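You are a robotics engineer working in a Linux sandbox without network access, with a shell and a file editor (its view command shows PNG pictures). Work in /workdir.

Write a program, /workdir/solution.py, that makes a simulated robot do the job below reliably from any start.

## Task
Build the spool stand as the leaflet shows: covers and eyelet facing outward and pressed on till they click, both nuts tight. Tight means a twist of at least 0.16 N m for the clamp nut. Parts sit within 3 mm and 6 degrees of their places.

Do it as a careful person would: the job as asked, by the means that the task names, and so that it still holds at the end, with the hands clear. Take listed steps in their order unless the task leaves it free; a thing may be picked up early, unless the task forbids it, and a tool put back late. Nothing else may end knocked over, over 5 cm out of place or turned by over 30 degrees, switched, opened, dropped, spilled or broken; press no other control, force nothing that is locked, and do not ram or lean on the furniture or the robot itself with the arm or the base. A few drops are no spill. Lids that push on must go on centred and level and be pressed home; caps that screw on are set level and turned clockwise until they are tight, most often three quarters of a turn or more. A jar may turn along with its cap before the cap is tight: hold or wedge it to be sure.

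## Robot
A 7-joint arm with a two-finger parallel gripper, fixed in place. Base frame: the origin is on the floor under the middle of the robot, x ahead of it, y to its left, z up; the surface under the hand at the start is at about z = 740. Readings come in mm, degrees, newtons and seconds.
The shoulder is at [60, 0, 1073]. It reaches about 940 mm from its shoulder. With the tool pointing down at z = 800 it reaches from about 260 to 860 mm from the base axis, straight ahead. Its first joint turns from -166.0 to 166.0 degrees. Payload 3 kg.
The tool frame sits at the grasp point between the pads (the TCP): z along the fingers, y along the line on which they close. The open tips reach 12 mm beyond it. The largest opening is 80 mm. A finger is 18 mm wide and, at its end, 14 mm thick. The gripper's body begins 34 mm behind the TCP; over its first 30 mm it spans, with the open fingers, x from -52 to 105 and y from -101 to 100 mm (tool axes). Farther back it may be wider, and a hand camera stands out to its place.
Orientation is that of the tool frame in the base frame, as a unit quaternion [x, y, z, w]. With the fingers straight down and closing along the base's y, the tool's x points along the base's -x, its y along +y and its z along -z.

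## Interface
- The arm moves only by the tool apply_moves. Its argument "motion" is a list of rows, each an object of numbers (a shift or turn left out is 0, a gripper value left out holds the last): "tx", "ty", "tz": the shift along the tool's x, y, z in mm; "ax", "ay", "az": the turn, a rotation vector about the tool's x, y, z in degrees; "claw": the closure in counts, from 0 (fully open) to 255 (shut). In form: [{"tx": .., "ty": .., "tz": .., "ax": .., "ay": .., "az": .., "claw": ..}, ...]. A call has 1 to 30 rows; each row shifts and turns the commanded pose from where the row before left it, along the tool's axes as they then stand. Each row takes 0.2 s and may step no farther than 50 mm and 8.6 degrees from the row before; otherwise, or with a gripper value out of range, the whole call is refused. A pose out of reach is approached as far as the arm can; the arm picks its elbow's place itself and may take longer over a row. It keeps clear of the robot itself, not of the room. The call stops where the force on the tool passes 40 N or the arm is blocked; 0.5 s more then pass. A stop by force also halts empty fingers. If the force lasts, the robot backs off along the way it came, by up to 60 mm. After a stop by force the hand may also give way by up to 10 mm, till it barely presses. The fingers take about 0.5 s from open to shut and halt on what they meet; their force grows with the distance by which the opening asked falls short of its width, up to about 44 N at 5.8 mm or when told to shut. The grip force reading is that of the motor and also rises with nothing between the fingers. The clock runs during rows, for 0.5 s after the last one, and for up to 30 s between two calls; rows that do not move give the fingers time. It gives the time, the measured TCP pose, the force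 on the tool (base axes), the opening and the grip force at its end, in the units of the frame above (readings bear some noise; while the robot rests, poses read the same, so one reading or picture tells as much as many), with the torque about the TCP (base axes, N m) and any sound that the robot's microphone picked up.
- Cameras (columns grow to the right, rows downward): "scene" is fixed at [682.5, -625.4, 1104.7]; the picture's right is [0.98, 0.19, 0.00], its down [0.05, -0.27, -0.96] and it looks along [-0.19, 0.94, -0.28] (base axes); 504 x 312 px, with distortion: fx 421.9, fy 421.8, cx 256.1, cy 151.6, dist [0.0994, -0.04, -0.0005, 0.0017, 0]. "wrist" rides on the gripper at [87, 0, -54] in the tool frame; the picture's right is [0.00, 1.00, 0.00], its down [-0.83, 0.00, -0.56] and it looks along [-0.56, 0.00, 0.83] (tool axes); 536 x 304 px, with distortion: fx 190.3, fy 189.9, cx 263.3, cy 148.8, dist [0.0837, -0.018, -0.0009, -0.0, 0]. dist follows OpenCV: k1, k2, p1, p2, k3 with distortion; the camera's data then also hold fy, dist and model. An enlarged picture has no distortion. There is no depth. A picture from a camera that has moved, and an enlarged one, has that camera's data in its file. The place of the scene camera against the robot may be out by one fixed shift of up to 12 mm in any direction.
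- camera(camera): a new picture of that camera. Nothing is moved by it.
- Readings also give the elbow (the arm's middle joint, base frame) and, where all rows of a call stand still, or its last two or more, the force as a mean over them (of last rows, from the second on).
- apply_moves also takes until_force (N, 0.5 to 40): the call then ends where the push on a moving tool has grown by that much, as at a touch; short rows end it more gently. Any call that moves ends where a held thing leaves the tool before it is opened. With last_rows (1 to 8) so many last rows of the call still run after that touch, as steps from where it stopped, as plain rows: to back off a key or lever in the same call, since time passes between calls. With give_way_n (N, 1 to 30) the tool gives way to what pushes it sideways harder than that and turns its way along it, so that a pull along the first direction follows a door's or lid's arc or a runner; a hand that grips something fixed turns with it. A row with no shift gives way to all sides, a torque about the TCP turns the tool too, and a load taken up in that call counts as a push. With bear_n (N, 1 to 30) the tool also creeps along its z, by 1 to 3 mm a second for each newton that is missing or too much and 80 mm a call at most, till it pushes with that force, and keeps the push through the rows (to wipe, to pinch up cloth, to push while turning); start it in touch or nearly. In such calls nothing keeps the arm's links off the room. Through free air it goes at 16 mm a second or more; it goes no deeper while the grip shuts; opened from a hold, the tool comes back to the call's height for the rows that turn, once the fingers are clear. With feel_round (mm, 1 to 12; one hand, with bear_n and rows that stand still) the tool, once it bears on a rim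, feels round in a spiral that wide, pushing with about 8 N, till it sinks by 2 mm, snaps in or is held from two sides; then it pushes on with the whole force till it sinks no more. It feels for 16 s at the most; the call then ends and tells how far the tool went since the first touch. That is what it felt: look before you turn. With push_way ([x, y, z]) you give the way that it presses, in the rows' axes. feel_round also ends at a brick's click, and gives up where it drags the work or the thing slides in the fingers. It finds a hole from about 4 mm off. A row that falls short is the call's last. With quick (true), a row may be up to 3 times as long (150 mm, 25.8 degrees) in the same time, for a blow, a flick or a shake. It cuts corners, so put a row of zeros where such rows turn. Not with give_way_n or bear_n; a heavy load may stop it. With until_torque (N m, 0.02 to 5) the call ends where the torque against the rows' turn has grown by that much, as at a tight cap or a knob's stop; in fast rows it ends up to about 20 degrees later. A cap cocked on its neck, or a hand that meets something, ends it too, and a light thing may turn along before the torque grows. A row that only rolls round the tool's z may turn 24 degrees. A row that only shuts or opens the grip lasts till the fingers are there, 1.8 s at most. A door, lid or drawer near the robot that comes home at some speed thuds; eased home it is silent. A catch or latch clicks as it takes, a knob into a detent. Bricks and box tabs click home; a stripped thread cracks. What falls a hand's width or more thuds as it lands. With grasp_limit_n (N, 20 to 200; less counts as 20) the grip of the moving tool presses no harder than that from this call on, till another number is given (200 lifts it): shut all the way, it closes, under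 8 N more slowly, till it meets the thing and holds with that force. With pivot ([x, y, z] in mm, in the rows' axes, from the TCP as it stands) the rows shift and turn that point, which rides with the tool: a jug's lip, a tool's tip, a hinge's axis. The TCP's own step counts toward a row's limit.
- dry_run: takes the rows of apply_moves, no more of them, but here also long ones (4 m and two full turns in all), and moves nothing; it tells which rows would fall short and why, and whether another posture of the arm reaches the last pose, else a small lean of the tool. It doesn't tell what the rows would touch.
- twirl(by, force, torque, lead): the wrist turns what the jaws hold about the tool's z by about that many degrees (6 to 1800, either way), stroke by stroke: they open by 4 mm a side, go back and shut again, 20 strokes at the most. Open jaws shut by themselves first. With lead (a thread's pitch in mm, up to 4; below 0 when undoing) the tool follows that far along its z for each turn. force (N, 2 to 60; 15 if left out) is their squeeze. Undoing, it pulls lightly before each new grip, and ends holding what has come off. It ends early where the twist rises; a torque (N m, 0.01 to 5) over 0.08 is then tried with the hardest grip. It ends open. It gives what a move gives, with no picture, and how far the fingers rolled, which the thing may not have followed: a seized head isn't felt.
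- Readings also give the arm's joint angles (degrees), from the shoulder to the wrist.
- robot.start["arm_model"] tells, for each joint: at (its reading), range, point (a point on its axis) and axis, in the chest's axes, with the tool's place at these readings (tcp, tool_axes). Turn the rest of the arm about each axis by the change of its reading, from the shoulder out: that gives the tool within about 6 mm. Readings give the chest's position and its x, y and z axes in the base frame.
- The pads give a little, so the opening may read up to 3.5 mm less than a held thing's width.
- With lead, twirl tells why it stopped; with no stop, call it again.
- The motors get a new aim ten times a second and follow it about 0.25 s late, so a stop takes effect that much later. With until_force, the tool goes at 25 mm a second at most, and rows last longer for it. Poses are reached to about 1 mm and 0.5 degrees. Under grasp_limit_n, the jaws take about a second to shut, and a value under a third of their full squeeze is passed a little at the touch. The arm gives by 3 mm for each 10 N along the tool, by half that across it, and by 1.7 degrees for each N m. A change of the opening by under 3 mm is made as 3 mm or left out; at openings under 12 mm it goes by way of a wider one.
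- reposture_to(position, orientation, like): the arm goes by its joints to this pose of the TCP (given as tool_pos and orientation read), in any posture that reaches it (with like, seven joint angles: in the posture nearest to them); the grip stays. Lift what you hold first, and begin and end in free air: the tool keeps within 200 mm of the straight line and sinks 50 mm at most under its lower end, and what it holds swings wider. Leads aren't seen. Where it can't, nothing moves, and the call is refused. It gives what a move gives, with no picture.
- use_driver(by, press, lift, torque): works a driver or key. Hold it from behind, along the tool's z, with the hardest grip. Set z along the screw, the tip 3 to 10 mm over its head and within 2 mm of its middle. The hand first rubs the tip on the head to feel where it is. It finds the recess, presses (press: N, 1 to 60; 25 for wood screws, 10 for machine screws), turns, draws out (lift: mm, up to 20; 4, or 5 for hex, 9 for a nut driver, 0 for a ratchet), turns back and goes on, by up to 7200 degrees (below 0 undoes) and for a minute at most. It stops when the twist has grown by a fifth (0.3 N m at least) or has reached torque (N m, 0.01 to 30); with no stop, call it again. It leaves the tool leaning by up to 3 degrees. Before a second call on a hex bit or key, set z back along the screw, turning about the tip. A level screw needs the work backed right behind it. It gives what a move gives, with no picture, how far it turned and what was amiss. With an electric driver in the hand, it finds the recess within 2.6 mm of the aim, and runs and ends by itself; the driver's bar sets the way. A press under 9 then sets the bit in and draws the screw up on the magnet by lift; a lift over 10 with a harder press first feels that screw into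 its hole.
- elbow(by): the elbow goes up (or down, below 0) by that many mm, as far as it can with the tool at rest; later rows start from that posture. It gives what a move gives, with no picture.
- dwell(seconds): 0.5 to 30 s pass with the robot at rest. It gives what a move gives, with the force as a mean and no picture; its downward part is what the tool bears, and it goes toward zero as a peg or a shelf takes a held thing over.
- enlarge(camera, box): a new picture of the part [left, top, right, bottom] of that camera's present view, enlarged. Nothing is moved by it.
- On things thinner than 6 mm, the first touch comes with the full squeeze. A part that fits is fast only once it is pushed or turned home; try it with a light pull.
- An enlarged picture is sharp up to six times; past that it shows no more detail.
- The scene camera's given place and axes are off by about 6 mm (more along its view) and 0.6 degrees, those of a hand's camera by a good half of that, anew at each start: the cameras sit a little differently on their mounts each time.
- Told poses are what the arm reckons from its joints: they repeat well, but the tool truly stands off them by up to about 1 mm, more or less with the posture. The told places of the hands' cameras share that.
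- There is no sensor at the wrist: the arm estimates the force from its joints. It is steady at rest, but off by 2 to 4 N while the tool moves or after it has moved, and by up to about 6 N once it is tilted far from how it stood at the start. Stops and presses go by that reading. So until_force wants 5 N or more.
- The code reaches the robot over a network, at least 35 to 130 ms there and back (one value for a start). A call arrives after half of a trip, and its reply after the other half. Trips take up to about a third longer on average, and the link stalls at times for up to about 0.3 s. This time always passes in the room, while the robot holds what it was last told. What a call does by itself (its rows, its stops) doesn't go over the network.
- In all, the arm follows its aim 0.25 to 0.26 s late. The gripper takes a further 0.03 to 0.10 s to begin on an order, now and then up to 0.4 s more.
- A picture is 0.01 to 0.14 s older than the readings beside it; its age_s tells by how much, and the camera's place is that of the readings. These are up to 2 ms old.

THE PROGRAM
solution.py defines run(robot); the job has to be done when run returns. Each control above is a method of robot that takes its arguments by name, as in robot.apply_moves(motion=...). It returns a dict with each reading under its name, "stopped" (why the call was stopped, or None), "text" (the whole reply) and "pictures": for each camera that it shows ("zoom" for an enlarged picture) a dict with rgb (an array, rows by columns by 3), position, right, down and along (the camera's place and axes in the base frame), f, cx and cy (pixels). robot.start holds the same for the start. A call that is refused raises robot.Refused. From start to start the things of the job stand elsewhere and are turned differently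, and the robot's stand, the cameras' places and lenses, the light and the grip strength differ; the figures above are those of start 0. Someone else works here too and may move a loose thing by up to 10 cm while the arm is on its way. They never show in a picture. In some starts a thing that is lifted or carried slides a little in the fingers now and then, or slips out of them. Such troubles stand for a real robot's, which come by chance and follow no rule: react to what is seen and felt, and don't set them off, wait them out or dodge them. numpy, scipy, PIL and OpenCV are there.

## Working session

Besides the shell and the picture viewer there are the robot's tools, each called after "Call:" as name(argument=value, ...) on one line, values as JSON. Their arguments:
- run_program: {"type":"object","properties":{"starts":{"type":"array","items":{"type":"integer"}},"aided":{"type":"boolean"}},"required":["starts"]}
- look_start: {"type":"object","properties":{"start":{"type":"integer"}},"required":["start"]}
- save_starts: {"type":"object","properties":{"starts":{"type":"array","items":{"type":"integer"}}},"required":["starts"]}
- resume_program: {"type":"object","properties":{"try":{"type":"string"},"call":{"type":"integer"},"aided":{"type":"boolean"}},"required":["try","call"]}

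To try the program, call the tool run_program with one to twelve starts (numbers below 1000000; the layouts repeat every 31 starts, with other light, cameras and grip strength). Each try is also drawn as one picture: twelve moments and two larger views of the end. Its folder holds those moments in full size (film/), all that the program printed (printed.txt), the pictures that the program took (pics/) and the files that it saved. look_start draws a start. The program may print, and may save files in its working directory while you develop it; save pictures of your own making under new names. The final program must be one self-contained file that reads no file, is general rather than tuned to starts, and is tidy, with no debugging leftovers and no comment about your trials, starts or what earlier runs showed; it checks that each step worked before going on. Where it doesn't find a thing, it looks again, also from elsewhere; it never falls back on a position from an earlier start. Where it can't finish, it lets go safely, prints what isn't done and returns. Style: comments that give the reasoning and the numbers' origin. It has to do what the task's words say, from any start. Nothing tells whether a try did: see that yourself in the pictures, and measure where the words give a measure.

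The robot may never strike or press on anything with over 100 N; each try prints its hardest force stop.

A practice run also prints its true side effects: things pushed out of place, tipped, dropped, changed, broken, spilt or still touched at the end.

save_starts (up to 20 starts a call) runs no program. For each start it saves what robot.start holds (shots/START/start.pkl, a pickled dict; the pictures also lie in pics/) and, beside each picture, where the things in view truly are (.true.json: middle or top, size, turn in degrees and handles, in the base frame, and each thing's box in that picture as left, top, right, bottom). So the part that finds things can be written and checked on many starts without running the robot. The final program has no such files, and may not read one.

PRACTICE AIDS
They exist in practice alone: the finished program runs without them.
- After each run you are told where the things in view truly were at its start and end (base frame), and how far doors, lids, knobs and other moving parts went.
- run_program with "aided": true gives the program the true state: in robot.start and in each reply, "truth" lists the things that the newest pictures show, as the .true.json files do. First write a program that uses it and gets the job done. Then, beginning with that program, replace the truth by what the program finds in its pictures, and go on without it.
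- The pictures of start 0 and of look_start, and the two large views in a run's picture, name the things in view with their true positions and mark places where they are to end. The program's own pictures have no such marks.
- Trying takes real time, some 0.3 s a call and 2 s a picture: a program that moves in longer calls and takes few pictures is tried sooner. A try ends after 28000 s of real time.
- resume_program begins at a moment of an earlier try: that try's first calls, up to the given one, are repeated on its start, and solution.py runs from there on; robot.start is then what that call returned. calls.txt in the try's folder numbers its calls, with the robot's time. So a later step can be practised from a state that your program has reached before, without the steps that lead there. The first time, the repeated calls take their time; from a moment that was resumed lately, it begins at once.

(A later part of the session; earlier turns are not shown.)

```bash
cd /workdir/dev; cat d_arm.py e_find.py
```

```text
from b_shapes import *  # build:drop


# ---------------------------------------------------------------- the arm

DOWN = np.diag([-1.0, 1, -1])


class Setback(Exception):
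    """A move didn't go as planned; the step looks again and begins anew."""


def upright(yaw):
    """The tool pointing down, its camera looking out toward the heading yaw."""
    return turn(Z, yaw) @ DOWN


def lean_and_yaw(R):
    """Splits an orientation into a lean from the vertical (rotation vector) and a yaw."""
    axis = np.cross(-Z, R[:, 2])
    lean = axis * angle_between(-Z, R[:, 2]) / max(np.linalg.norm(axis), 1e-9)
    return lean, heading(-(turn(lean, -1) @ R)[:, 0])


def signed_angle(a, b, about):
    return np.degrees(np.arctan2((np.cross(a, b) * about).sum(-1), (a * b).sum(-1)))


class Reach:
    """How the arm stands, elbow up, at many tool poses at once; sizes from its told model."""

    def __init__(self, start):
        model = start["arm_model"]
        chest = pose(np.array(start["chest axes"]).T, start["chest position"])
        points, hinges = apply(chest, model["point"]), unit(model["axis"]) @ chest[:3, :3].T
        tool = chest @ pose(np.array(model["tool_axes"]).T, model["tcp"])
        self.shoulder, elbow, wrist = points[1], points[3], points[5]
        self.upper, self.fore = (np.linalg.norm(elbow - p) for p in (self.shoulder, wrist))
        self.crank = np.radians(angle_between(wrist - elbow, hinges[4]))
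        self.length = (tool[:3, 3] - wrist) @ tool[:3, 2]
        self.offset = np.linalg.norm(np.cross(tool[:3, 3] - wrist, tool[:3, 2]))
        # The last joint's angle is counted from the middle of its range.
        self.roll_middle, self.roll_limit = np.mean(model["range"][6]), np.ptp(model["range"][6]) / 2
        self.roll_zero = (model["at"][6] - self.roll_middle
                          - signed_angle(hinges[5], tool[:3, 1], tool[:3, 2]))

    def posture(self, poses):
        """The length that the arm has to spare, and the angles of the wrist's three joints."""
        z, y = poses[:, :3, 2], poses[:, :3, 1]
        hub = poses[:, :3, 3] - self.length * z - self.shoulder
        forearm = unit(hub * (1, 1, 0))
        for _ in range(6):
            hinge = unit(np.cross(forearm, z) + 1e-9)
            wrist = hub - self.offset * np.cross(z, hinge)
            far, out = np.linalg.norm(wrist, axis=1), unit(wrist * (1, 1, 0))
            corner = (far ** 2 + self.fore ** 2 - self.upper ** 2) / (2 * far * self.fore)
            slope = np.arcsin(wrist[:, 2] / far) - np.arccos(np.clip(corner, -1, 1)) - self.crank
            forearm = unit(forearm + 2 * (out * np.cos(slope)[:, None] + np.outer(np.sin(slope), Z)))
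        return (self.upper + self.fore - far, signed_angle(np.cross(Z, out), hinge, forearm),
                signed_angle(forearm, z, hinge), wrap(self.roll_zero + signed_angle(hinge, y, z)))

    def strain(self, poses):
        """0 for easy poses, 1 at a limit: arm straight or folded, wrist straight or wound up."""
        spare, twist, bend, roll = self.posture(np.reshape(poses, (-1, 4, 4)))
        return np.max([1 - (spare - 4) / 60, (spare - 330) / 70, (abs(twist) - 50) / 50,
                       1 - (bend - 14) / 20, 1 - (self.roll_limit - 12 - abs(roll)) / 25,
                       0 * spare], axis=0)


class Arm:
    """Moves the tool and keeps its newest readings."""

    def __init__(self, robot):
        self.robot = robot
        self.reach = Reach(robot.start)
        self.clicks = 0
        self.read(robot.start)

    def read(self, reply):
        self.reply = reply
        self.pose = pose(Rotation.from_quat(reply["orientation"]).as_matrix(), reply["tool_pos"])
        self.force = np.array(reply["ft_force"])
        self.torque = np.array(reply["wrist_torque"])
        self.joints = np.array(reply["joint angles"])
        self.opening = reply["opening"]
        self.clicks += any(word in str(reply.get("heard")) for word in ("snap", "click"))
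        NOTE(reply)  # build:dev
        return not reply["stopped"]

    @property
    def place(self):
        return self.pose[:3, 3]

    def send(self, rows, **options):
        for i in range(0, len(rows), 30):
            if not self.read(self.robot.apply_moves(motion=rows[i:i + 30], **options)):
                return False
        return True

    def follow(self, poses, step=45.0, opening=None, still=0, **options):
        """Goes through the poses in straight legs; False where the move was stopped.

        The rows are steps from the measured pose, so they also make up for its last error.
        """
        rows, here = [], self.pose
        for goal in poses:
            shift = goal[:3, 3] - here[:3, 3]
            spin = rotation_vector(here[:3, :3].T @ goal[:3, :3])
            n = max(1, int(np.ceil(max(np.linalg.norm(shift) / step, np.linalg.norm(spin) / 8.3))))
            for k in range(n):
                local = (here[:3, :3] @ turn(spin, k / n)).T @ shift
                rows.append(dict(zip(("tx", "ty", "tz", "ax", "ay", "az"),
                                     map(float, np.r_[local, spin] / n))))
            here = goal
        if opening is not None:
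            rows[0]["claw"] = self.counts(opening)
        return self.send(rows + [{"tz": 0}] * still, **options)

    def nudge(self, by, **options):
        """Shifts the commanded pose, whatever the tool lags behind it."""
        return self.follow([shifted(self.pose, by)], **options)

    def settle(self, goal, within=0.3):
        """Works off the up to 1 mm by which the joints' friction leaves the tool short.

        Full corrections only swing it from side to side, so each is a part of the error.
        """
        for share in (0.8, 0.6, 0.6, 0.5, 0.5, 0.5):
            shift = goal[:3, 3] - self.place
            spin = rotation_vector(goal[:3, :3] @ self.pose[:3, :3].T)
            if np.linalg.norm(shift) < within and np.linalg.norm(spin) < within:
                break
            self.follow([pose(turn(spin, share) @ self.pose[:3, :3], self.place + share * shift)])

    @staticmethod
    def counts(opening):
        return int(np.clip(round(255 * (1 - opening / 80)), 0, 255))

    def jaws(self, opening, **options):
        self.send([{"claw": self.counts(opening)}], **options)
        return self.opening

    def sweep(self, start, goal, bow=0):
        """Poses from start to goal that turn the wrist the way round that its last joint allows.

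        bow: how far the way curves in toward the robot.
        """
        (lean0, yaw0), (lean1, yaw1) = (lean_and_yaw(T[:3, :3]) for T in (start, goal))
        rolls = self.reach.posture(np.array([start, goal]))[3]
        now = self.joints[6] - self.reach.roll_middle
        rolls[0] = now + wrap(rolls[0] - now)
        a, b = (T[:3, 3] - self.reach.shoulder for T in (start, goal))
        needed = wrap(heading(b) - heading(a)) - (rolls[1] - rolls[0])
        spin = needed + wrap(yaw1 - yaw0 - needed)
        n = int(np.ceil(max((np.linalg.norm(b - a) + 3 * bow) / 40, 0.5,
                            np.hypot(spin, np.linalg.norm(lean1 - lean0)) / 7.9)))
        return [pose(turn(lean0 + (lean1 - lean0) * t, 1) @ upright(yaw0 + spin * t),
                     start[:3, 3] + (b - a) * t - level(a + b) * bow * np.sin(np.pi * t) ** 0.5)
                for t in np.arange(1, n + 1) / (n + 1e-9)]
def NOTE(r): pass  # build:drop
from b_shapes import *  # build:drop
from c_view import *  # build:drop
from z_dev import LOG  # build:drop


# ---------------------------------------------------------------- finding things

LEVEL = (8, 8, 1e-3, 1e-3, 1e-3, 4)    # the freedom of a thing that stands flat on the table

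# Hue, saturation and brightness after the table has been made a neutral grey of 1.
COLOURS = {
    "wood": ((28, 0.28, 0.45), (42, 0.6, 3)),
    "cloth": ((158, 0.3, 0.08), (205, 1, 3)),
    "rail": ((250, 0.3, 0.15), (290, 1, 3)),
    "guide": ((112, 0.25, 0.15), (153, 1, 3)),
    "bar": ((43, 0.55, 0.4), (62, 1, 3)),
    "eyelet": ((4, 0.55, 0.35), (27, 1, 3)),
    "bearing": ((210, 0.27, 0.2), (243, 1, 3))}


def table_colour(views):
    """The commonest tint among the brighter half of the pixels."""
    pixels = np.vstack([v.rgb[::3, ::3].reshape(-1, 3) for v in views]) + 1.0
    pixels = pixels[pixels.sum(1) > np.median(pixels.sum(1))]
    tint = np.log(pixels[:, ::2] / pixels[:, 1:2])
    counts, edges, _ = np.histogram2d(*tint.T, bins=80, range=[(-0.4, 0.4)] * 2)
    peak = np.unravel_index(ndimage.gaussian_filter(counts, 2).argmax(), counts.shape)
    return np.median(pixels[np.linalg.norm(tint - edges[list(peak)], axis=1) < 0.04], axis=0)


def colour_mask(view, name, grey):
    rgb = (cv2.GaussianBlur(view.rgb, (0, 0), 0.8) / grey).astype(np.float32)
    hsv = cv2.cvtColor(rgb, cv2.COLOR_RGB2HSV)
    if name in COLOURS:
        mask = cv2.inRange(hsv, *COLOURS[name]) > 0
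    else:
        # White and black depend on the lamp, so they are judged against 50 mm round about.
        size = int(np.clip(50 * view.scale(view.on_plane(view.size / 2, TABLE)), 9, 250))
        around = np.ones((size, size), np.uint8)
        if name == "cover":
            mask = (rgb > 1.13 * cv2.morphologyEx(rgb, cv2.MORPH_OPEN, around)).all(2)
            mask &= (hsv[..., 1] < 0.17) & (hsv[..., 2] > 0.85)
        else:
            mask = rgb[..., 0] < 0.68 * cv2.morphologyEx(rgb[..., 0], cv2.MORPH_CLOSE, around)
            mask &= hsv[..., 1] < 0.33
    return (mask & (view.open > 0)).astype(np.uint8)


def blobs(views, name, grey, height, short, long):
    """Middles of the patches of a colour whose sides lie in these ranges, the best seen first."""
    found = []
    for view in views:
        outlines = cv2.findContours(colour_mask(view, name, grey), cv2.RETR_EXTERNAL,
                                    cv2.CHAIN_APPROX_NONE)[0]
        clear = cv2.erode(view.open, np.ones((7, 7), np.uint8), borderValue=0)
        for pixels in (o[:, 0] for o in outlines if len(o) > 12):
            ground = view.on_plane(pixels, height)[:, :2].astype(np.float32)
            middle, sides, _ = cv2.minAreaRect(ground)
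            if (short[0] < min(sides) < short[1] and long[0] < max(sides) < long[1]
                    and cv2.contourArea(ground) > 0.4 * np.prod(sides)):
                middle = np.r_[middle, height]
                whole = clear[pixels[:, 1], pixels[:, 0]].all()
                steep = unit(view.eye - middle)[2]
                found.append((whole + steep * min(view.scale(middle), 2) / 2, middle, view))
    return [f[1:] for f in sorted(found, key=lambda f: -f[0])]


def seeing(views, point, radius):
    """The views that take in a place, those first that have it nearest their middle."""
    views = [v for v in views if v.inside(v.project(point), -0.5 * radius * v.scale(point))]
    return sorted(views, key=lambda v: np.linalg.norm(v.project(point) - v.size / 2))


def best_fit(shape, starts, views, sigma, reaches, screens=()):
    fits = [fit(shape, T, views, sigma, reaches, screens) for T in starts]
    return max(fits, key=lambda f: f[1])


def find_boards(views, grey):
    boards = []
    for middle, _ in blobs(views, "wood", grey, TABLE + BOARD_THICK, (170, 330), (200, 370)):
        if all(np.linalg.norm(middle - T[:3, 3]) > 150 for T in boards):
            near = seeing(views, middle, 200)
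            rests = [pose(turn(Z, a), (*middle[:2], TABLE)) for a in range(0, 180, 4)]
            starts = scan(BOARD, rests, grid(64, 8), near[:2], 8)[:2]
            T, quality = best_fit(BOARD, starts, near, LEVEL, (12, 8, 5, 3))
            LOG('board', T[:3, 3].round(), round(quality, 2))  # build:dev
            if quality > 0.3:
                boards.append(T)
    return boards


def find_base(views, near, screens=()):
    rests = [pose(turn(Z, a), (*near[:2], TABLE)) for a in range(0, 360, 5)]
    views = seeing(views, near, 100)
    starts = scan(BASE, rests, grid(126, 7), views[:1], 7)[:3]
    T, quality = best_fit(BASE, starts, views, LEVEL, (8, 6, 4, 3, 2), screens)
    return base_way_round(T, views), quality


def base_way_round(T, views):
    """Only the guide's socket tells the base's two ends apart."""
    return max((T, T @ pose(turn(Z, 180))), key=lambda P: match(SOCKET, P, views, [(BASE, P, -0.1)]))


def find_leaflet(views, near, facing):
    rests = [pose(turn(Z, facing + a), (*near[:2], TABLE)) for a in range(-24, 25, 2)]
    starts = scan(LEAFLET, rests, grid((160, 88), 8, turn(Z, facing)), views, 8)[:3]
    return best_fit(LEAFLET, starts, views, LEVEL, (10, 7, 5, 3))


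def calibrate(views, things, mount):
    """The hand camera's true pose on its mount, from level things seen from several sides.

    things: [shape, pose] pairs; their places and headings are corrected along with it.
    """
    count = 6 + 3 * len(things)
    # The task's figures for the mount's error, 3.5 mm and 0.35 degrees, hold it loosely.
    prior = np.r_[np.repeat([3.5, np.radians(0.35)], 3), np.tile([20, 20, 0.2], len(things))] ** -2
    for reach in (9, 7, 5, 4, 3, 2, 1.5, 1, 0.7, 0.7):
        normal, pull = np.diag(prior), np.zeros(count)
        pull[:6] = -prior[:6] * np.r_[mount[:3, 3], np.radians(rotation_vector(mount[:3, :3]))]
        for view in views:
            view.pose = view.told @ mount
            for i, (shape, T) in enumerate(things):
                points, slope, miss, weight, _ = measure(view, shape, T, reach)
                rows = np.zeros((len(miss), count))
                rows[:, :3] = -slope @ view.pose[:3, :3]
                rows[:, 3:6] = -np.cross(points - view.eye, slope) @ view.pose[:3, :3]
                rows[:, 6 + 3 * i:8 + 3 * i] = slope[:, :2]
                rows[:, 8 + 3 * i] = np.cross(points - T[:3, 3], slope)[:, 2]
                normal += rows.T @ (rows * weight[:, None])
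                pull += rows.T @ (weight * miss)
        step = np.linalg.solve(normal, pull)
        mount = mount @ pose(turn(np.degrees(step[3:6]), 1), step[:3])
        for thing, (x, y, a) in zip(things, step[6:].reshape(-1, 3)):
            thing[1] = shifted(thing[1] @ pose(turn(Z, np.degrees(a))), (x, y, 0))
    for view in views:
        view.pose = view.told @ mount
    return mount


def silhouette(view, shape, T):
    drawn = np.zeros_like(view.open)
    for corners in shape.corners:
        outline = cv2.convexHull(view.project(apply(T, corners)).round().astype(np.int32))
        cv2.fillConvexPoly(drawn, outline, 1)
    return drawn & view.open


def colour_share(kind, T, view, grey):
    """How well the part's outline and the patch of its colour cover each other, up to 1."""
    drawn, mask = silhouette(view, kind.shape, T), colour_mask(view, kind.name, grey)
    around = cv2.dilate(drawn, np.ones((3, 3), np.uint8),
                        iterations=int(np.clip(4 * view.scale(T[:3, 3]), 1, 50)))
    share = (mask & drawn).sum() / max(1, ((mask & around) | drawn).sum())
    # Only the seals of a bearing are blue.
    return min(1, share / (0.15 if kind.name == "bearing" else 0.65))


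def levelled(kind, T, within):
    """T, set truly level if it is that near to one of the part's ways of resting."""
    T = kind.twins(T)[0]
    for up in kind.ups:
        top = T[:3, :3] @ up
        if 1e-6 < angle_between(top, Z) < within:
            R = turn(unit(np.cross(top, Z)), angle_between(top, Z))
            return turned(T, R, apply(T, kind.shape.middle))
    return T


def fit_resting(kind, T, views, screens=(), span=5):
    """Follows a part that lies within span of T. It is taken as level unless a tilt fits better."""
    shape, centre = kind.shape, apply(T, kind.shape.middle)
    yaws = [0] if kind.round and abs(T[2, 2]) > 0.7 else np.arange(-2, 3) * min(4, 80 / shape.radius)
    T = scan(shape, [turned(T, turn(Z, a), centre) for a in yaws], grid(span, span / 8),
             views[:1], span / 8)[0]
    flat, centre, reaches = levelled(kind, T, 25), apply(T, shape.middle), (2, 1.5, 1, 0.7, 0.5)
    best = fit(shape, flat, views, (2, 2, 1.5, 0.02, 0.02, 2), reaches, screens)
    if best[1] < 0.85:
        starts = [T] + [turned(flat, turn(axis, a), centre)
                        for axis in (level(T[:3, 0]), np.cross(Z, level(T[:3, 0]))) for a in (-6, 6)]
        tilted = best_fit(shape, starts, views, (2, 2, 2, 2, 2, 2), (3,) + reaches, screens)
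        if tilted[1] > best[1] + (0.15 if kind.round else 0.07):
            best = tilted
    return kind.twins(best[0])[0], best[1]


def recognise(kind, seed, view, others, grey, ground, screens=(), likely=Z):
    """The pose that best explains a patch of the part's colour, and how well it does.

    view: an enlarged picture of it. others: pictures from elsewhere, which fix its height.
    """
    shape = kind.shape
    step = np.clip(shape.radius / 14, 1.2, 3)
    best = None, 0
    for up in kind.ups:
        yaws = [0] if kind.round and abs(up[2]) > 0.9 else range(0, 360, 6 if step > 2.5 else 10)
        rests = [kind.resting(up, a, np.r_[seed[:2], ground + 2]) for a in yaws]
        # The patch's middle was taken at a guessed height, so it is off along the line of sight.
        ray = view.eye - seed
        rests = [shifted(T, np.r_[ray[:2] / ray[2] * (apply(T, shape.middle) - seed)[2], 0])
                 for T in rests]
        starts = scan(shape, rests, grid(4 + 0.3 * shape.radius, step), [view], step)
        rivals = [T for T in starts if angle_between(T[:3, 0], starts[0][:3, 0]) > 40]
        for T in starts[:1] + rivals[:1]:
            T = fit(shape, T, [view] + others, (3, 3, 3, 0.02, 0.02, 4), (4, 3, 2, 1.5), screens)[0]
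            if colour_share(kind, T, view, grey) > 0.6:
                T = fit_resting(kind, T, [view] + others, screens, 3)[0]
            merit = match(shape, T, [view], screens) * colour_share(kind, T, view, grey)
            merit += 0.05 * (up @ likely > 0.9)
            if merit > best[1]:
                best = T, merit
    return best


def in_fingers(shape, expected, tool, view):
    """The pose of a held part. Between flat pads it can only slide and turn along them."""
    frame = tool[:3, :3]
    T, quality = fit(shape, expected, [view], (0.5, 0.25, 0.5, 0.3, 1, 0.3), (1.2, 0.8, 0.5, 0.5),
                     frame=frame)
    turns = np.arange(-12, 13, 3) if quality > 0.5 else np.arange(-90, 91, 4)
    rests = [turned(expected, turn(frame[:, 1], a), apply(tool, 5 * Z)) for a in turns]
    # A slide along the line of sight hardly shows, so it is taken to have been downward.
    shifts = grid(9, 0.75, frame[:, [0, 2, 1]])
    toll = 0.012 * np.linalg.norm(shifts * (1, 1, 0.3), axis=1)
    slid, better = max((fit(shape, start, [view], (1, 0.3, 1, 0.5, 2, 0.3), (1.5, 1, 0.7, 0.5), frame=frame)
                        for start in scan(shape, rests, shifts, [view], 0.75, toll)[:3]),
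                       key=lambda f: f[1])
    apart = view.project(apply(T, shape.points)) - view.project(apply(slid, shape.points))
    apart = np.linalg.norm(apart, axis=1).mean() / view.scale(tool[:3, 3])
    LOG('  inspect', round(quality, 2), round(better, 2), round(apart, 1), [(((apply(P, shape.middle) - apply(expected, shape.middle)) @ frame).round(1), (rotation_vector(P[:3, :3] @ expected[:3, :3].T) @ frame).round(1)) for P in (T, slid)])  # build:dev
    return (slid, better) if better > quality + 0.1 and apart > 0.5 else (T, quality)
```

```bash
cd /workdir/dev; cat f_kinds.py g_plan.py
```

```text
from b_shapes import *  # build:drop


# ---------------------------------------------------------------- parts and ways to hold them

class Grasp:
    """The tool's pose in the part's frame, the width held, and the gap for each finger."""

    def __init__(self, tool, width, gap, weakness=0.0, final=False):
        self.tool, self.width, self.gap = tool, width, gap
        self.weakness, self.final = weakness, final
        self.opening = min(80, round(width + 2 * gap, 1))

    def moved(self, tool):
        return Grasp(tool, self.width, self.gap, self.weakness, self.final)


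class Kind:
    """What the parts of one kind have in common.

    ups: the directions of the part that can be on top when it rests; the first is the usual one.
    grips: (axis, a point midway between the two faces, width, gap, mm2 of contact that do).
    finals: (axis, TCP, width, gap) of the grasps from above with which it is built in.
    """

    def __init__(self, name, shape, count, ups, grips, finals, built_up=Y, round=False,
                 reversible=False):
        self.name, self.shape, self.count, self.ups = name, shape, count, [unit(u) for u in ups]
        self.grips, self.finals, self.built_up = grips, finals, built_up
        self.round, self.reversible = round, reversible

    def resting(self, up, yaw, place):
        """The pose of a part that has its own direction up on top, and its foot at place."""
        R = turn(Z, yaw) @ axes(x=X, z=up).T
        return pose(R, place - np.r_[(R @ self.shape.middle)[:2], (self.shape.hull @ up).min()])

    def twins(self, T):
        """The poses that can't be told from T. A round part on its side has its y on top."""
        poses = [T]
        if self.round and abs(T[2, 2]) > 0.7:
            poses = [T @ pose(turn(Z, a)) for a in range(0, 360, 15)]
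        elif self.round:
            poses = [pose(axes(x=np.cross(Z, T[:3, 2]), z=T[:3, 2]), T[:3, 3])]
        if self.reversible:
            poses += [P @ turned(np.eye(4), turn(Y, 180), self.shape.middle) for P in poses]
        return poses

    def patch_sides(self):
        """Ranges for the short and the long side of the patch that the part makes in a picture."""
        thin, wide, long = np.sort(np.ptp(self.shape.hull, axis=0))
        return (0.5 * (wide if self.round else thin) + 3, 1.3 * wide + 8), (0.6 * long, 1.2 * long + 12)

    def grasps(self):
        found = [Grasp(pose(axes(y=axis, z=-self.built_up), point), width, gap, final=True)
                 for axis, point, width, gap in self.finals]
        found += [grasp for grip in self.grips for grasp in self._leaning(*grip)]
        return found + [g.moved(g.tool @ pose(turn(Z, 180))) for g in found]

    def _leaning(self, axis, middle, width, gap, enough):
        """For each lean about the closing line, the TCPs at which the pads get a good hold.

        Worked out on a raster of half millimetres across that line.
        """
        plane = np.array([np.cross(axis, Z), Z])
        ticks = np.arange(-90, 91) / 2
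        cells = np.dstack(np.meshgrid(ticks, ticks)).reshape(-1, 2)
        points = middle + cells @ plane

        def solid(at):
            return (self.shape.distance(points + at * axis) < 0).astype(np.float32)

        def overlap(raster, outline, R):
            kernel = np.zeros((141, 141), np.float32)
            corners = np.array(outline) @ R[:, ::2].T @ plane.T
            cv2.fillConvexPoly(kernel, cv2.convexHull((corners * 2 + 70.5).astype(np.int32)), 1)
            return cv2.filter2D(raster.reshape(181, 181), -1, kernel,
                                borderType=cv2.BORDER_CONSTANT).ravel() / 4

        faces = [solid(s * (width / 2 - 0.35)) for s in (-1, 1)]
        blocked = np.max([solid(s * (width / 2 + d)) for s in (-1, 1)
                          for d in np.linspace(0.6, gap + FINGER, 6)], axis=0)
        pad = np.array([(s * x, z) for x, z in PAD_OUTLINE for s in (-1, 1)])
        path = np.vstack([pad + 1.1 * unit(pad), [(-11, -32), (11, -32)]])
        for angle in range(0, 360, 3):
            R = axes(y=axis, z=turn(axis, angle) @ -Z)
            ups = [up for up in self.ups if abs(up @ axis) < 0.2 and -R[:, 2] @ up > 0.44]
            # Only a grasp that serves for two ways of resting needs a finely chosen lean.
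            if not ups or len(ups) == 1 and angle % 15:
                continue
            hold = np.minimum(*(overlap(face, pad, R) for face in faces)) / enough
            free = overlap(blocked, path, R) < 0.1
            free &= points @ R[:, 2] - (self.shape.hull @ R[:, 2]).min() < 31
            tips = np.array([points @ up + (pad @ R[:, ::2].T @ up).min()
                             - (self.shape.hull @ up).min() for up in ups])
            astray = np.linalg.norm(cells + 6 * plane @ R[:, 2], axis=1)
            merit = np.minimum(hold, 1) + 0.015 * tips.sum(0) - 0.001 * astray ** 2
            chosen = {np.where(ok, merit, -99).argmax() for floor in (-2.5, 1.3, 3)
                      if (ok := free & (hold > 0.45) & (tips.min(0) > floor)).any()}
            for i in sorted(chosen):
                yield Grasp(pose(R, points[i]), width, gap,
                            3 * max(0, 1 - hold[i]) + 0.8 * (gap < 2) + 10 / enough)


# The notch takes one finger with 1.2 mm to spare on each side. Nothing else on a cover can be
# gripped lengthwise, as a quarter turn about its length needs.
NOTCH = (8.6 + 57) / 2, 57 - 8.6, 1.3
KINDS = [
    Kind("rail", RAIL, 2, [Z, Y, (0, 0.13, -1)],
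         [(X, (0, 6, 8), 60, 4, 70)]
         + [(X, (s * NOTCH[0], 29, 2.4), *NOTCH[1:], 30) for s in (-1, 1)]
         + [(Y, (x, 12.05, 9), 23.7, 4, 70) for x in (-20, 0, 20)]
         + [(Y, (x, 30.05, 2.4), 35.3, 4, 50) for x in (-48, 48)],
         [(Z, (0, 27.5, 6.65), 13.3, 3.5)]),
    Kind("bearing", BEARING, 4, [Z, Y], [(X, (0, 0, 3.5), 21.8, 3, 34)],
         [(X, (0, 6.5, 7), 21.8, 2.5)], round=True, reversible=True),
    Kind("cover", COVER, 2, [Z, Y, -Z],
         [(X, (s * NOTCH[0], 17, 2.5), *NOTCH[1:], 32) for s in (-1, 1)]
         + [(Y, (x, 17.65, 2.5), 35.3, 4, 60) for x in (-42, 42)],
         [(X, (s * NOTCH[0], 27, 2.5), *NOTCH[1:]) for s in (-1, 1)]),
    Kind("bar", BAR, 1, [Z], [(Y, (0, 0, 4), 15.8, 4, 90)], [(Y, (0, 0, 13.4), 15.8, 4)],
         built_up=Z, reversible=True),
    Kind("nut", NUT, 2, [Z, Y, -Z], [(X, (0, 0, 8), 23.5, 4, 45)], [(X, (0, 0, 16.4), 23.5, 4)],
         built_up=Z, round=True),
    Kind("guide", GUIDE, 1, [Z, Y, -Z],
         [(X, (0, 24, 5), 21.8, 4, 80), (X, (0, 45, 5), 23.8, 4, 42), (Y, (0, 28.6, 5), 56.6, 4, 42)],
         [(X, (0, 48, 5), 23.8, 4), (Z, (0, 46, 5), 9.8, 4)]),
    Kind("eyelet", EYELET, 1, [Z, Y, -Z], [(X, (0, 0, 11.5), 15.9, 3.5, 32)],
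         [(X, (0, 6.3, 16.8), 15.9, 3)], round=True)]
from d_arm import *  # build:drop
from f_kinds import *  # build:drop


# ---------------------------------------------------------------- room to move, and regrasps

class Heights:
    """The height of everything on the table, in cells of 2 mm."""

    CORNER = np.array([-200, -800])

    def __init__(self, z=None):
        self.z = np.full((750, 1000), TABLE, np.float32) if z is None else z.copy()

    def cells(self, points):
        index = ((points[..., :2] - self.CORNER) / 2 + 0.5).astype(int)
        return np.clip(index[..., 0], 0, 749), np.clip(index[..., 1], 0, 999)

    def at(self, points):
        return self.z[self.cells(points)]

    def add(self, shape, T):
        for corners in shape.corners:
            corners = apply(T, corners)
            (i0, i1), (j0, j1) = self.cells(np.array([corners.min(0), corners.max(0)]))
            xy = np.moveaxis(np.mgrid[i0:i1 + 1, j0:j1 + 1], 0, 2) * 2 + self.CORNER
            rim, faces = ConvexHull(corners[:, :2]).equations, ConvexHull(corners).equations
            faces = faces[faces[:, 2] > 0.2]
            top = (-(xy @ faces[:, :2].T + faces[:, 3]) / faces[:, 2]).min(2)
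            top = np.where((xy @ rim[:, :2].T + rim[:, 2]).max(2) < 0.8, top, 0)
            patch = self.z[i0:i1 + 1, j0:j1 + 1]
            patch[:] = np.maximum(patch, np.minimum(top, corners[:, 2].max()))

    def widened(self, cells):
        disc = cv2.getStructuringElement(cv2.MORPH_ELLIPSE, (2 * cells + 1,) * 2)
        return Heights(cv2.dilate(self.z, disc))

    def gaps(self, poses, points):
        """For each pose, the least height of its points over what lies under them."""
        least = [np.zeros(0)]
        for i in range(0, len(poses), 200):
            some = poses[i:i + 200]
            placed = points @ some[:, :3, :3].transpose(0, 2, 1) + some[:, None, :3, 3]
            least.append((placed[..., 2] - self.at(placed)).min(1))
        return np.concatenate(least)


def stand_off(tool):
    """Where the tool waits over a grasp: far enough back to look and to turn."""
    return shifted(tool, -18 * tool[..., :3, 2] + 27 * Z)


class Planner:
    """Finds the cheapest chain of picks and set-downs that ends with a part built in.

    The hand is too bulky to turn a part through a right angle at one lean, so such a part is
    picked up leaning one way, stood up leaning the other way, and taken anew from above.
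    """

    def __init__(self, reach, heights, rests, boards):
        self.reach, self.heights, self.boards = reach, heights, boards
        self.near, self.wide = heights.widened(1), Heights(np.maximum(heights.z, rests.z)).widened(3)
        self.spots = {}

    def hand_cost(self, tools):
        """Grows as the hand's body comes near things and the arm near its limits."""
        strain = np.maximum(self.reach.strain(tools), self.reach.strain(
            np.array([stand_off(T) for T in tools]).reshape(-1, 4, 4)))
        gap = np.where(strain < 1, 99.0, -99)
        if len(tools):
            lowest = np.argsort(HAND_POINTS @ tools[0, 2, :3])
            for some in np.split(HAND_POINTS[lowest], [30]):
                gap[gap > 3] = np.minimum(gap[gap > 3], self.wide.gaps(tools[gap > 3], some))
        return np.where(gap > 3, 3 * strain ** 2 + 3 * np.exp(-(np.maximum(gap, 3) - 3) / 3), np.inf)

    def cost(self, poses, grasp):
        tools = poses @ grasp.tool
        cost = np.where(tools[:, 2, 2] < -0.42, grasp.weakness + 0.5 * (1 + tools[:, 2, 2]), np.inf)
        ok = np.isfinite(cost)
        cost[ok] += self.hand_cost(tools[ok])
        ok = np.isfinite(cost)
        tips = fingers(round(grasp.opening)).points
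        gap = self.near.gaps(tools[ok], tips)
        cost[ok] += np.where(gap > 0.7, np.exp(0.7 - np.maximum(gap, 0.7)), np.inf)
        return cost

    def placements(self, kind, k):
        """Poses on free parts of the boards for the k-th way of resting, and their costs.

        Most lie near an edge, where the camera or the box behind it can hang below the board.
        """
        if (kind, k) not in self.spots:
            up, rng = kind.ups[k], np.random.default_rng(k)
            places = rng.uniform(-1, 1, (1500, 2)) * (130, 150)
            for i, half in enumerate((130, 150)):
                places[i::3, i] = np.sign(places[i::3, i]) * (half - rng.uniform(8, 40, 500))
            rests = np.array([kind.resting(up, a, BOARD_THICK * Z) for a in range(0, 360, 15)])
            poses = rests[rng.integers(0, 24, 6000)]
            poses[:, :2, 3] += np.tile(places, (4, 1))
            poses = np.vstack([board @ poses for board in self.boards])
            rest = kind.resting(up, 0, np.zeros(3))
            hull = apply(rest, kind.shape.hull)
            x, y = abs(hull[:, :2]).max(0) + 5
            around = box(np.linspace(-x, x, int(x / 4) + 2), np.linspace(-y, y, int(y / 4) + 2), (0,))
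            feet = np.vstack([hull[hull[:, 2] < 1] + d for d in circle((0, 0, 0), 8, 6)])
            poses = poses[self.wide.gaps(poses, apply(inverse(rest), around)) > -1]
            under = np.array([self.heights.at(apply(T @ inverse(rest), feet)).min() for T in poses])
            poses = poses[under > TABLE + BOARD_THICK - 1] if len(poses) else poses
            far = np.linalg.norm(poses[:, :2, 3] - self.reach.shoulder[:2], axis=1)
            keep = np.argsort(abs(far - 560) + rng.uniform(0, 250, len(far)))[:1300]
            self.spots[kind, k] = poses[keep], 1 + (abs(far[keep] - 560) / 250) ** 2
        return self.spots[kind, k]

    def plan(self, kind, T, goals, shunned=(), held=None):
        """The pose to take the part in, the grasp, and where to set it down (None: build it in).

        goals: the poses that count as built in. shunned: grasps that have failed.
        held: the grasp, if the part is in the hand already.
        """
        grasps, twins = kind.grasps + [held] * bool(held), np.array(kind.twins(T))
        if held:
            picks = np.array([[0 if g is held else np.inf] for g in grasps])
        else:
            picks = np.array([self.cost(twins, g) + 2 * shunned.count(g) for g in grasps])
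        first = picks.min(1)
        togo = np.array([self.hand_cost(goals @ g.tool).min() + 1.0 * (g.tool[2, 0] < -0.5) if g.final else np.inf for g in grasps])
        onward, best, tables = [None] * len(grasps), (np.inf,), {}
        for depth in range(4):
            i = (first + togo).argmin()
            if first[i] + togo[i] + 2 * depth < best[0]:
                best = (first[i] + togo[i] + 2 * depth, twins[picks[i].argmin()], grasps[i], onward[i])
            if best[0] < 5 + 6 * depth or depth == 3:
                break
            before = togo.copy()
            for k, up in enumerate(kind.ups):
                suits = [j for j, g in enumerate(grasps) if -g.tool[:3, 2] @ up > 0.42]
                leads_on = [j for j in suits if np.isfinite(before[j])]
                if not leads_on or k == 2 and T[2, :3] @ up < 0.5:
                    continue
                poses, value = self.placements(kind, k)
                for j in suits:
                    if (k, j) not in tables:
                        tables[k, j] = self.cost(poses, grasps[j])
                value = value + np.min([tables[k, j] + before[j] for j in leads_on], axis=0)
                for j in suits:
                    total = tables[k, j] + value
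                    if len(total) and total.min() < togo[j]:
                        togo[j], onward[j] = total.min(), poses[total.argmin()]
        if len(best) == 1 and held:
            # Any way of setting it down will do, since it can then be taken anew.
            options = [(self.cost(poses, held) + value, poses) for k, up in enumerate(kind.ups)
                       if -held.tool[:3, 2] @ up > 0.42 for poses, value in [self.placements(kind, k)]]
            for costs, poses in options:
                if costs.min() < best[0]:
                    best = costs.min(), T, held, poses[costs.argmin()]
        if len(best) == 1:
            raise Setback(f"no way to take the {kind.name}")
        return best
```

```bash
cd /workdir/dev; cat h_cell.py
```

```text
from e_find import *  # build:drop
from g_plan import *  # build:drop


# ---------------------------------------------------------------- the table, as far as it is known

class Part:
    """A part and its last known pose. seat: its pose on the base, once it is built in."""

    def __init__(self, kind, T, views=()):
        self.kind, self.shape, self.pose, self.views = kind, kind.shape, T, list(views)
        self.seat, self.shunned = None, []

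    @property
    def middle(self):
        return apply(self.pose, self.shape.middle)


class Cell:
    """Knows where things are, looks at them with the hand's camera, and gets about among them."""

    def __init__(self, robot):
        self.robot, self.arm = robot, Arm(robot)
        picture = robot.start["pictures"]["wrist"]
        self.lens = picture["f"], np.array([picture["cx"], picture["cy"]]), picture["dist"]
        self.frame = np.array(picture["rgb"].shape[1::-1], float)
        self.camera = inverse(self.arm.pose) @ View(picture).told
        self.mount, self.grey = np.eye(4), None
        self.boards, self.base, self.leaflet, self.parts = [], None, None, []
        self.fixed, self.rests = Heights(), Heights()
        self.held = self.grasp = None

    # ---- pictures

    def picture(self, middle, half_width):
        half = self.frame / self.frame[0] * np.clip(half_width, self.frame[0] / 12, self.frame[0] / 2)
        middle = np.clip(middle, half, self.frame - half)
        corners = np.clip(np.r_[middle - half, middle + half], 0, np.tile(self.frame, 2))
        reply = self.robot.enlarge(camera="wrist", box=corners.tolist())
        view = View(reply["pictures"]["zoom"], self.mount)
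        view.add_screen(fingers(round(self.arm.opening)), self.arm.pose, 1.2 if self.parts else 4)
        return view

    def close_up(self, points, border=6):
        """An enlarged picture that takes in the points and some mm round them."""
        f, centre, (k1, k2, *_) = self.lens
        local = apply(inverse(self.arm.pose @ self.camera @ self.mount), points)
        depth = np.maximum(local[:, 2:], 20)
        rays = np.clip(local[:, :2] / depth, -1.4, 1.4)
        square = (rays ** 2).sum(1, keepdims=True)
        pixels = np.clip(centre + f * rays * (1 + k1 * square + k2 * square ** 2), 0, self.frame)
        half = np.ptp(pixels, axis=0) / 2 + border * f / depth.mean()
        return self.picture((pixels.min(0) + pixels.max(0)) / 2,
                            (half * self.frame[0] / self.frame).max())

    def overview(self, tiles=True):
        """The whole picture, and the part of it above the fingers at twice the size."""
        views = [self.picture(self.frame / 2, self.frame[0] / 2)]
        spots = box((0.34, 0.66), (0.25, 0.53), (0,))[:, :2] if tiles else []
        return views + [self.picture(self.frame * spot, self.frame[0] / 4) for spot in spots]

    def look_down_on(self, point, height):
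        """Puts the camera over the point, the fingers out of the way on its far side."""
        azimuth = heading(point - self.arm.reach.shoulder)
        for back, side in itertools.product(range(0, 300, 40), (0, 40, -40)):
            R = upright(azimuth + side) @ turn(Y, 14)
            T = pose(R, np.r_[point[:2], TABLE + height] - (back - 20) * turn(Z, azimuth) @ X)
            if self.arm.reach.strain(T)[0] < 0.7 and self.room([T], self.heights().widened(8)) > 15:
                return self.travel(T, 80)
        raise Setback("no place to look from")

    # ---- room

    def heights(self, without=None):
        heights = Heights(self.fixed.z)
        if self.base is not None:
            heights.add(BASE, self.base)
        for part in self.parts:
            if part not in (without, self.held):
                heights.add(part.shape, part.pose)
        return heights

    def screens(self, subject=None):
        """The things that may hide a part or the base."""
        things = [(p.shape, p.pose, 0.7) for p in self.parts if p is not subject]
        if subject is None:
            return [t for t in things if np.linalg.norm(t[1][:3, 3] - self.base[:3, 3]) < 250]
        things = [t for t in things if np.linalg.norm(t[1][:3, 3] - subject.middle) < 160]
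        return things + [(BASE, self.base, 0.3)]

    def room(self, tools, heights):
        points = [HAND_POINTS, fingers(round(self.arm.opening)).points]
        if self.held:
            points.append(apply(inverse(self.grasp.tool), self.held.shape.points))
        return heights.gaps(np.array(tools), np.vstack(points)).min()

    def travel(self, goal, opening=None):
        """Goes to goal by the lowest way that is free, so that a part that slips can't fall far."""
        arm, heights = self.arm, self.heights().widened(5)
        if opening is not None and abs(opening - arm.opening) > 1:
            arm.jaws(opening)
        ways = itertools.product((0, 15, 30, 50, 80, 120, 170, 240), (0, 60, 130, 220))
        for rise, bow in sorted(ways, key=lambda w: w[0] + 0.3 * w[1]):
            low = min(arm.place[2], goal[2, 3]) + rise
            start, end = (shifted(T, max(0, low - T[2, 3]) * Z) for T in (arm.pose, goal))
            path = [start] + arm.sweep(start, end, bow)
            spare = arm.reach.posture(np.array(path))[0]
            if (self.room(path, heights) > 10 and spare.max() < 410
                    and spare.min() > min(5, spare[0] - 1)):
                break
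        else:
            raise Setback("no free way")
        self.move(path + [goal], still=1)
        if np.linalg.norm(arm.place - goal[:3, 3]) > 6:
            raise Setback("the arm fell short")

    def move(self, poses, **options):
        done = self.arm.follow(poses, **options)
        self.carry()
        if not done:
            raise Setback(self.arm.reply["stopped"])

    def carry(self):
        if self.held:
            self.held.pose = self.arm.pose @ inverse(self.grasp.tool)

    # ---- the first look round

    def survey(self):
        views = self.find_furniture()
        self.find_mount(views)
        self.fixed = Heights()
        for board in self.boards:
            self.fixed.add(BOARD, board)
        self.mark_leaflet(views)
        self.mark_clutter(views, "cloth")
        places = [T[:3, 3] + out * level(T[:3, 3]) for out in (0, 110, -110) for T in self.boards]
        for i, place in enumerate(places + [self.base[:3, 3]]):
            self.look_down_on(place, 230)
            fresh = self.overview()
            for kind in KINDS:
                self.find_parts(kind, fresh, views)
            views = fresh[:1] + views
            if i < len(self.boards):
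                self.mark_clutter(fresh, "wood", self.boards[i])
            if i + 1 >= len(self.boards) and len(self.parts) == sum(k.count for k in KINDS):
                return

    def find_furniture(self):
        """Swings round at the start's height till the boards and the base between them are seen."""
        scene = View(self.robot.start["pictures"]["scene"])
        wood = np.argwhere(colour_mask(scene, "wood", table_colour([scene])))[:, ::-1]
        wood = scene.on_plane(wood, TABLE)
        wood = wood[np.linalg.norm(wood[:, :2], axis=1) < 1000]
        ahead = heading(wood.mean(0) if len(wood) else self.arm.place)
        views = []
        for aside in (-25, 5, 35, 65, -55):
            azimuth = ahead + aside
            self.travel(pose(upright(azimuth) @ turn(Y, 14), turn(Z, azimuth) @ (570, 0, TABLE + 295)))
            views += self.overview(tiles=False)
            if len(views) >= 3:
                self.grey = table_colour(views)
                self.boards = find_boards(views, self.grey)
                if len(self.boards) == 2:
                    base, quality = find_base(views, np.mean(self.boards, axis=0)[:3, 3])
                    LOG('base', ahead, base[:3, 3].round(), round(quality, 2))  # build:dev
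                    if quality > 0.3:
                        self.base = base
                        self.mark_leaflet(views)
                        return views
        raise Setback("the boards and the base weren't found")

    def mark_leaflet(self, views):
        middle = np.mean(self.boards, axis=0)[:3, 3]
        out = level(np.cross(Z, self.boards[0][:3, 3] - self.boards[1][:3, 3]))
        out *= np.sign(out @ middle)
        self.leaflet, quality = find_leaflet(views, middle + 190 * out, heading(out) - 90)
        LOG('leaflet', self.leaflet[:3, 3].round(), round(quality, 2))  # build:dev
        # Its sheet has a thickness, and its foot a lip.
        for forward in (0, 4):
            self.fixed.add(LEAFLET, self.leaflet @ pose(p=-forward * Y))

    def find_mount(self, views):
        """Turns the wrist over the base: what seems to swing round shows how the camera sits."""
        toward = level(self.base[:3, 3] - self.arm.reach.shoulder)
        close = []
        for spin in (-100, -20, 60, 140, 175):
            T = pose(upright(heading(toward) + spin), self.base[:3, 3] + 125 * Z)
            T = shifted(T, -55 * toward)
            if self.arm.reach.strain(T)[0] < 1 and self.room([T], self.heights().widened(10)) > 10:
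                self.travel(T, 80)
                close.append(self.close_up(apply(self.base, BASE.hull), 10))
        things = [[BASE, self.base]] + [[BOARD, board] for board in self.boards]
        self.mount = calibrate(close + views, things, self.mount)
        self.base, *self.boards = (T for _, T in things)
        self.base = base_way_round(self.base, close)
        LOG('mount', self.mount[:3, 3].round(2), rotation_vector(self.mount[:3, :3]).round(2), 'base', self.base[:3, 3].round(1), round(heading(self.base[:, 0]), 1), [round(match(BASE, self.base, [v]), 2) for v in close])  # build:dev

    def mark_clutter(self, views, colour, board=None):
        """Raises the map under cloth, or where a board shows no wood: there it has rests."""
        points = box(np.arange(-200, 1300, 2), np.arange(-800, 1200, 2), (TABLE + BOARD_THICK,))
        if board is not None:
            points = apply(board, grid((122, 142), 1.4)) + BOARD_THICK * Z
        seen, coloured = np.zeros((2, len(points)))
        for view in views:
            pixels = view.project(points).round().astype(int)
            inside = view.inside(pixels)
            at = pixels[inside, 1], pixels[inside, 0]
            seen[inside] += view.open[at]
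            coloured[inside] += colour_mask(view, colour, self.grey)[at]
        marks = Heights(np.zeros_like(self.fixed.z))
        marks.z[marks.cells(points[(seen > 0) & ((coloured > 0.5 * seen) == (board is None))])] = 1
        marks.z = cv2.morphologyEx(marks.z, cv2.MORPH_OPEN, np.ones((3, 3) if board is not None else (7, 7)))
        if board is None:
            self.fixed.z = np.maximum(self.fixed.z, marks.widened(5).z * (TABLE + 100))
        else:
            self.rests.z = np.maximum(self.rests.z, marks.z * (TABLE + BOARD_THICK + FIXTURE))

    def ground(self, point):
        """The height of the table, board or base plate under a point."""
        for shape, T, top in [(BASE, self.base, PLATE)] + [(BOARD, b, BOARD_THICK) for b in self.boards]:
            if shape.distance(apply(inverse(T), [(*point[:2], TABLE + 4)]))[0] < 0:
                return TABLE + top
        return TABLE

    def find_parts(self, kind, fresh, earlier=(), likely=Z):
        """Adds the parts of a kind that the fresh pictures show and that aren't known yet."""
        tried, found = [], []
        missing = kind.count - sum(p.kind is kind for p in self.parts)
        seeds = blobs(fresh, kind.name, self.grey, TABLE + 16, *kind.patch_sides()) if missing else []
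        for seed, view in seeds:
            known = [(p.shape, p.pose, 4) for p in self.parts] + [(LEAFLET, self.leaflet, 8)]
            if kind.name == "nut":
                known.append((BASE, self.base, 6))
            if (any(np.linalg.norm(seed - other) < 6 + 0.4 * kind.shape.radius for other in tried)
                    or any(shape.hides(apply(inverse(T), view.eye), apply(inverse(T), [seed]), grow)[0]
                           for shape, T, grow in known)
                    or min(np.linalg.norm(seed - T[:3, 3]) for T in self.boards) > 330):
                continue
            tried.append(seed)
            near = self.close_up(circle(seed, kind.shape.radius, 12), 10)
            others = [v for v in seeing(earlier, seed, 0) if np.linalg.norm(v.eye - near.eye) > 80]
            T, merit = recognise(kind, seed, near, others[:3], self.grey, self.ground(seed),
                                 likely=likely)
            LOG(' seed', kind.name, seed[:2].round(), round(merit, 2), None if T is None else (apply(T, kind.shape.middle).round(1), T[2, :3].round(2)))  # build:dev
            # Black and white are no sure signs: a black ring on a board looks much like a nut.
            if merit > (0.45 if kind.name in COLOURS else 0.68):
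                found.append((merit, Part(kind, T, [near])))
        for _, part in sorted(found, key=lambda f: -f[0]):
            if missing and all(np.linalg.norm(part.middle - p.middle) > 10 for p in self.parts):
                self.parts.append(part)
                missing -= 1

    # ---- looking again

    def locate(self, part):
        """Corrects a loose part's pose from where the hand is; False if it isn't there."""
        view, screens = self.close_up(apply(part.pose, part.shape.hull), 8), self.screens(part)
        T, quality = fit_resting(part.kind, part.pose, [view], screens)
        if part.views:
            both = fit_resting(part.kind, T, [view] + part.views, screens, 1.5)[0]
            # The newest picture has the last word, since the arm's errors change with its posture.
            both, agreed = fit(part.shape, both, [view], (1, 1, 0.1, 0.05, 0.05, 1), (0.7, 0.5), screens)
            if agreed > quality - 0.06:
                T, quality = both, agreed
        KEEP('locate', view, kind=part.kind.name, T=part.pose, found=T, tool=self.arm.pose, opening=self.arm.opening, grey=self.grey)  # build:dev
        SHOW('locate', view, [(part.shape, T)], screens)  # build:dev
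        if part.kind.name in COLOURS:
            quality *= colour_share(part.kind, T, view, self.grey)
        LOG('  locate', part.kind.name, round(quality, 2), (apply(T, part.shape.middle) - part.middle).round(1), apply(T, part.shape.middle).round(1), T[2, :3].round(2))  # build:dev
        if quality < 0.35:
            return False
        part.pose, part.views = part.kind.twins(T)[0], [view] + part.views[-1:]
        return True

    def place_base(self, T):
        self.base = T
        for part in self.parts:
            if part.seat is not None:
                part.pose = T @ part.seat

    def locate_base(self, around):
        """Corrects the base's pose from where the hand is, and returns the picture."""
        view = self.close_up(circle(around, 70, 8), 0)
        start = scan(BASE, [self.base], grid(6, 0.75), [view], 0.75)[0]
        T, quality = best_fit(BASE, [self.base, start], [view], (2, 2, 0.3, 0.1, 0.1, 1.5),
                              (2, 1.5, 1, 0.7, 0.5), self.screens())
        LOG('  base', round(quality, 2), (T[:3, 3] - self.base[:3, 3]).round(2), rotation_vector(T[:3, :3] @ self.base[:3, :3].T).round(2), round(T[2, 3], 2))  # build:dev
        if quality < 0.35:
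            raise Setback("the base isn't where it was")
        self.place_base(T)
        return view

    def refresh(self, point, kind):
        """Looks over the table, first round the point, till all parts of a kind are known again."""
        places = [point] + sorted((T[:3, 3] for T in self.boards + [self.base]),
                                  key=lambda p: np.linalg.norm(p - point))
        places += [point + 90 * turn(Z, a) @ level(point) for a in (0, 120, 240)]
        earlier = []
        for place in places:
            self.look_down_on(place, 190)
            fresh = self.overview()
            self.parts = [p for p in self.parts if p.seat is not None or p is self.held
                          or not self.is_gone(p, fresh)]
            for each in KINDS:
                self.find_parts(each, fresh, earlier)
            earlier += fresh[:1]
            if sum(p.kind is kind for p in self.parts) == kind.count:
                return

    def is_gone(self, part, views):
        for view in seeing(views, part.middle, 0):
            whole = view.inside(view.project(apply(part.pose, part.shape.hull))).all()
            if whole and len(view.visible_edges(part.shape, part.pose, self.screens(part))[0]) > 0.3 * len(part.shape.points):
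                if view.scale(part.middle) * part.shape.radius > 12:
                    return colour_share(part.kind, part.pose, view, self.grey) < 0.5
        return False
```

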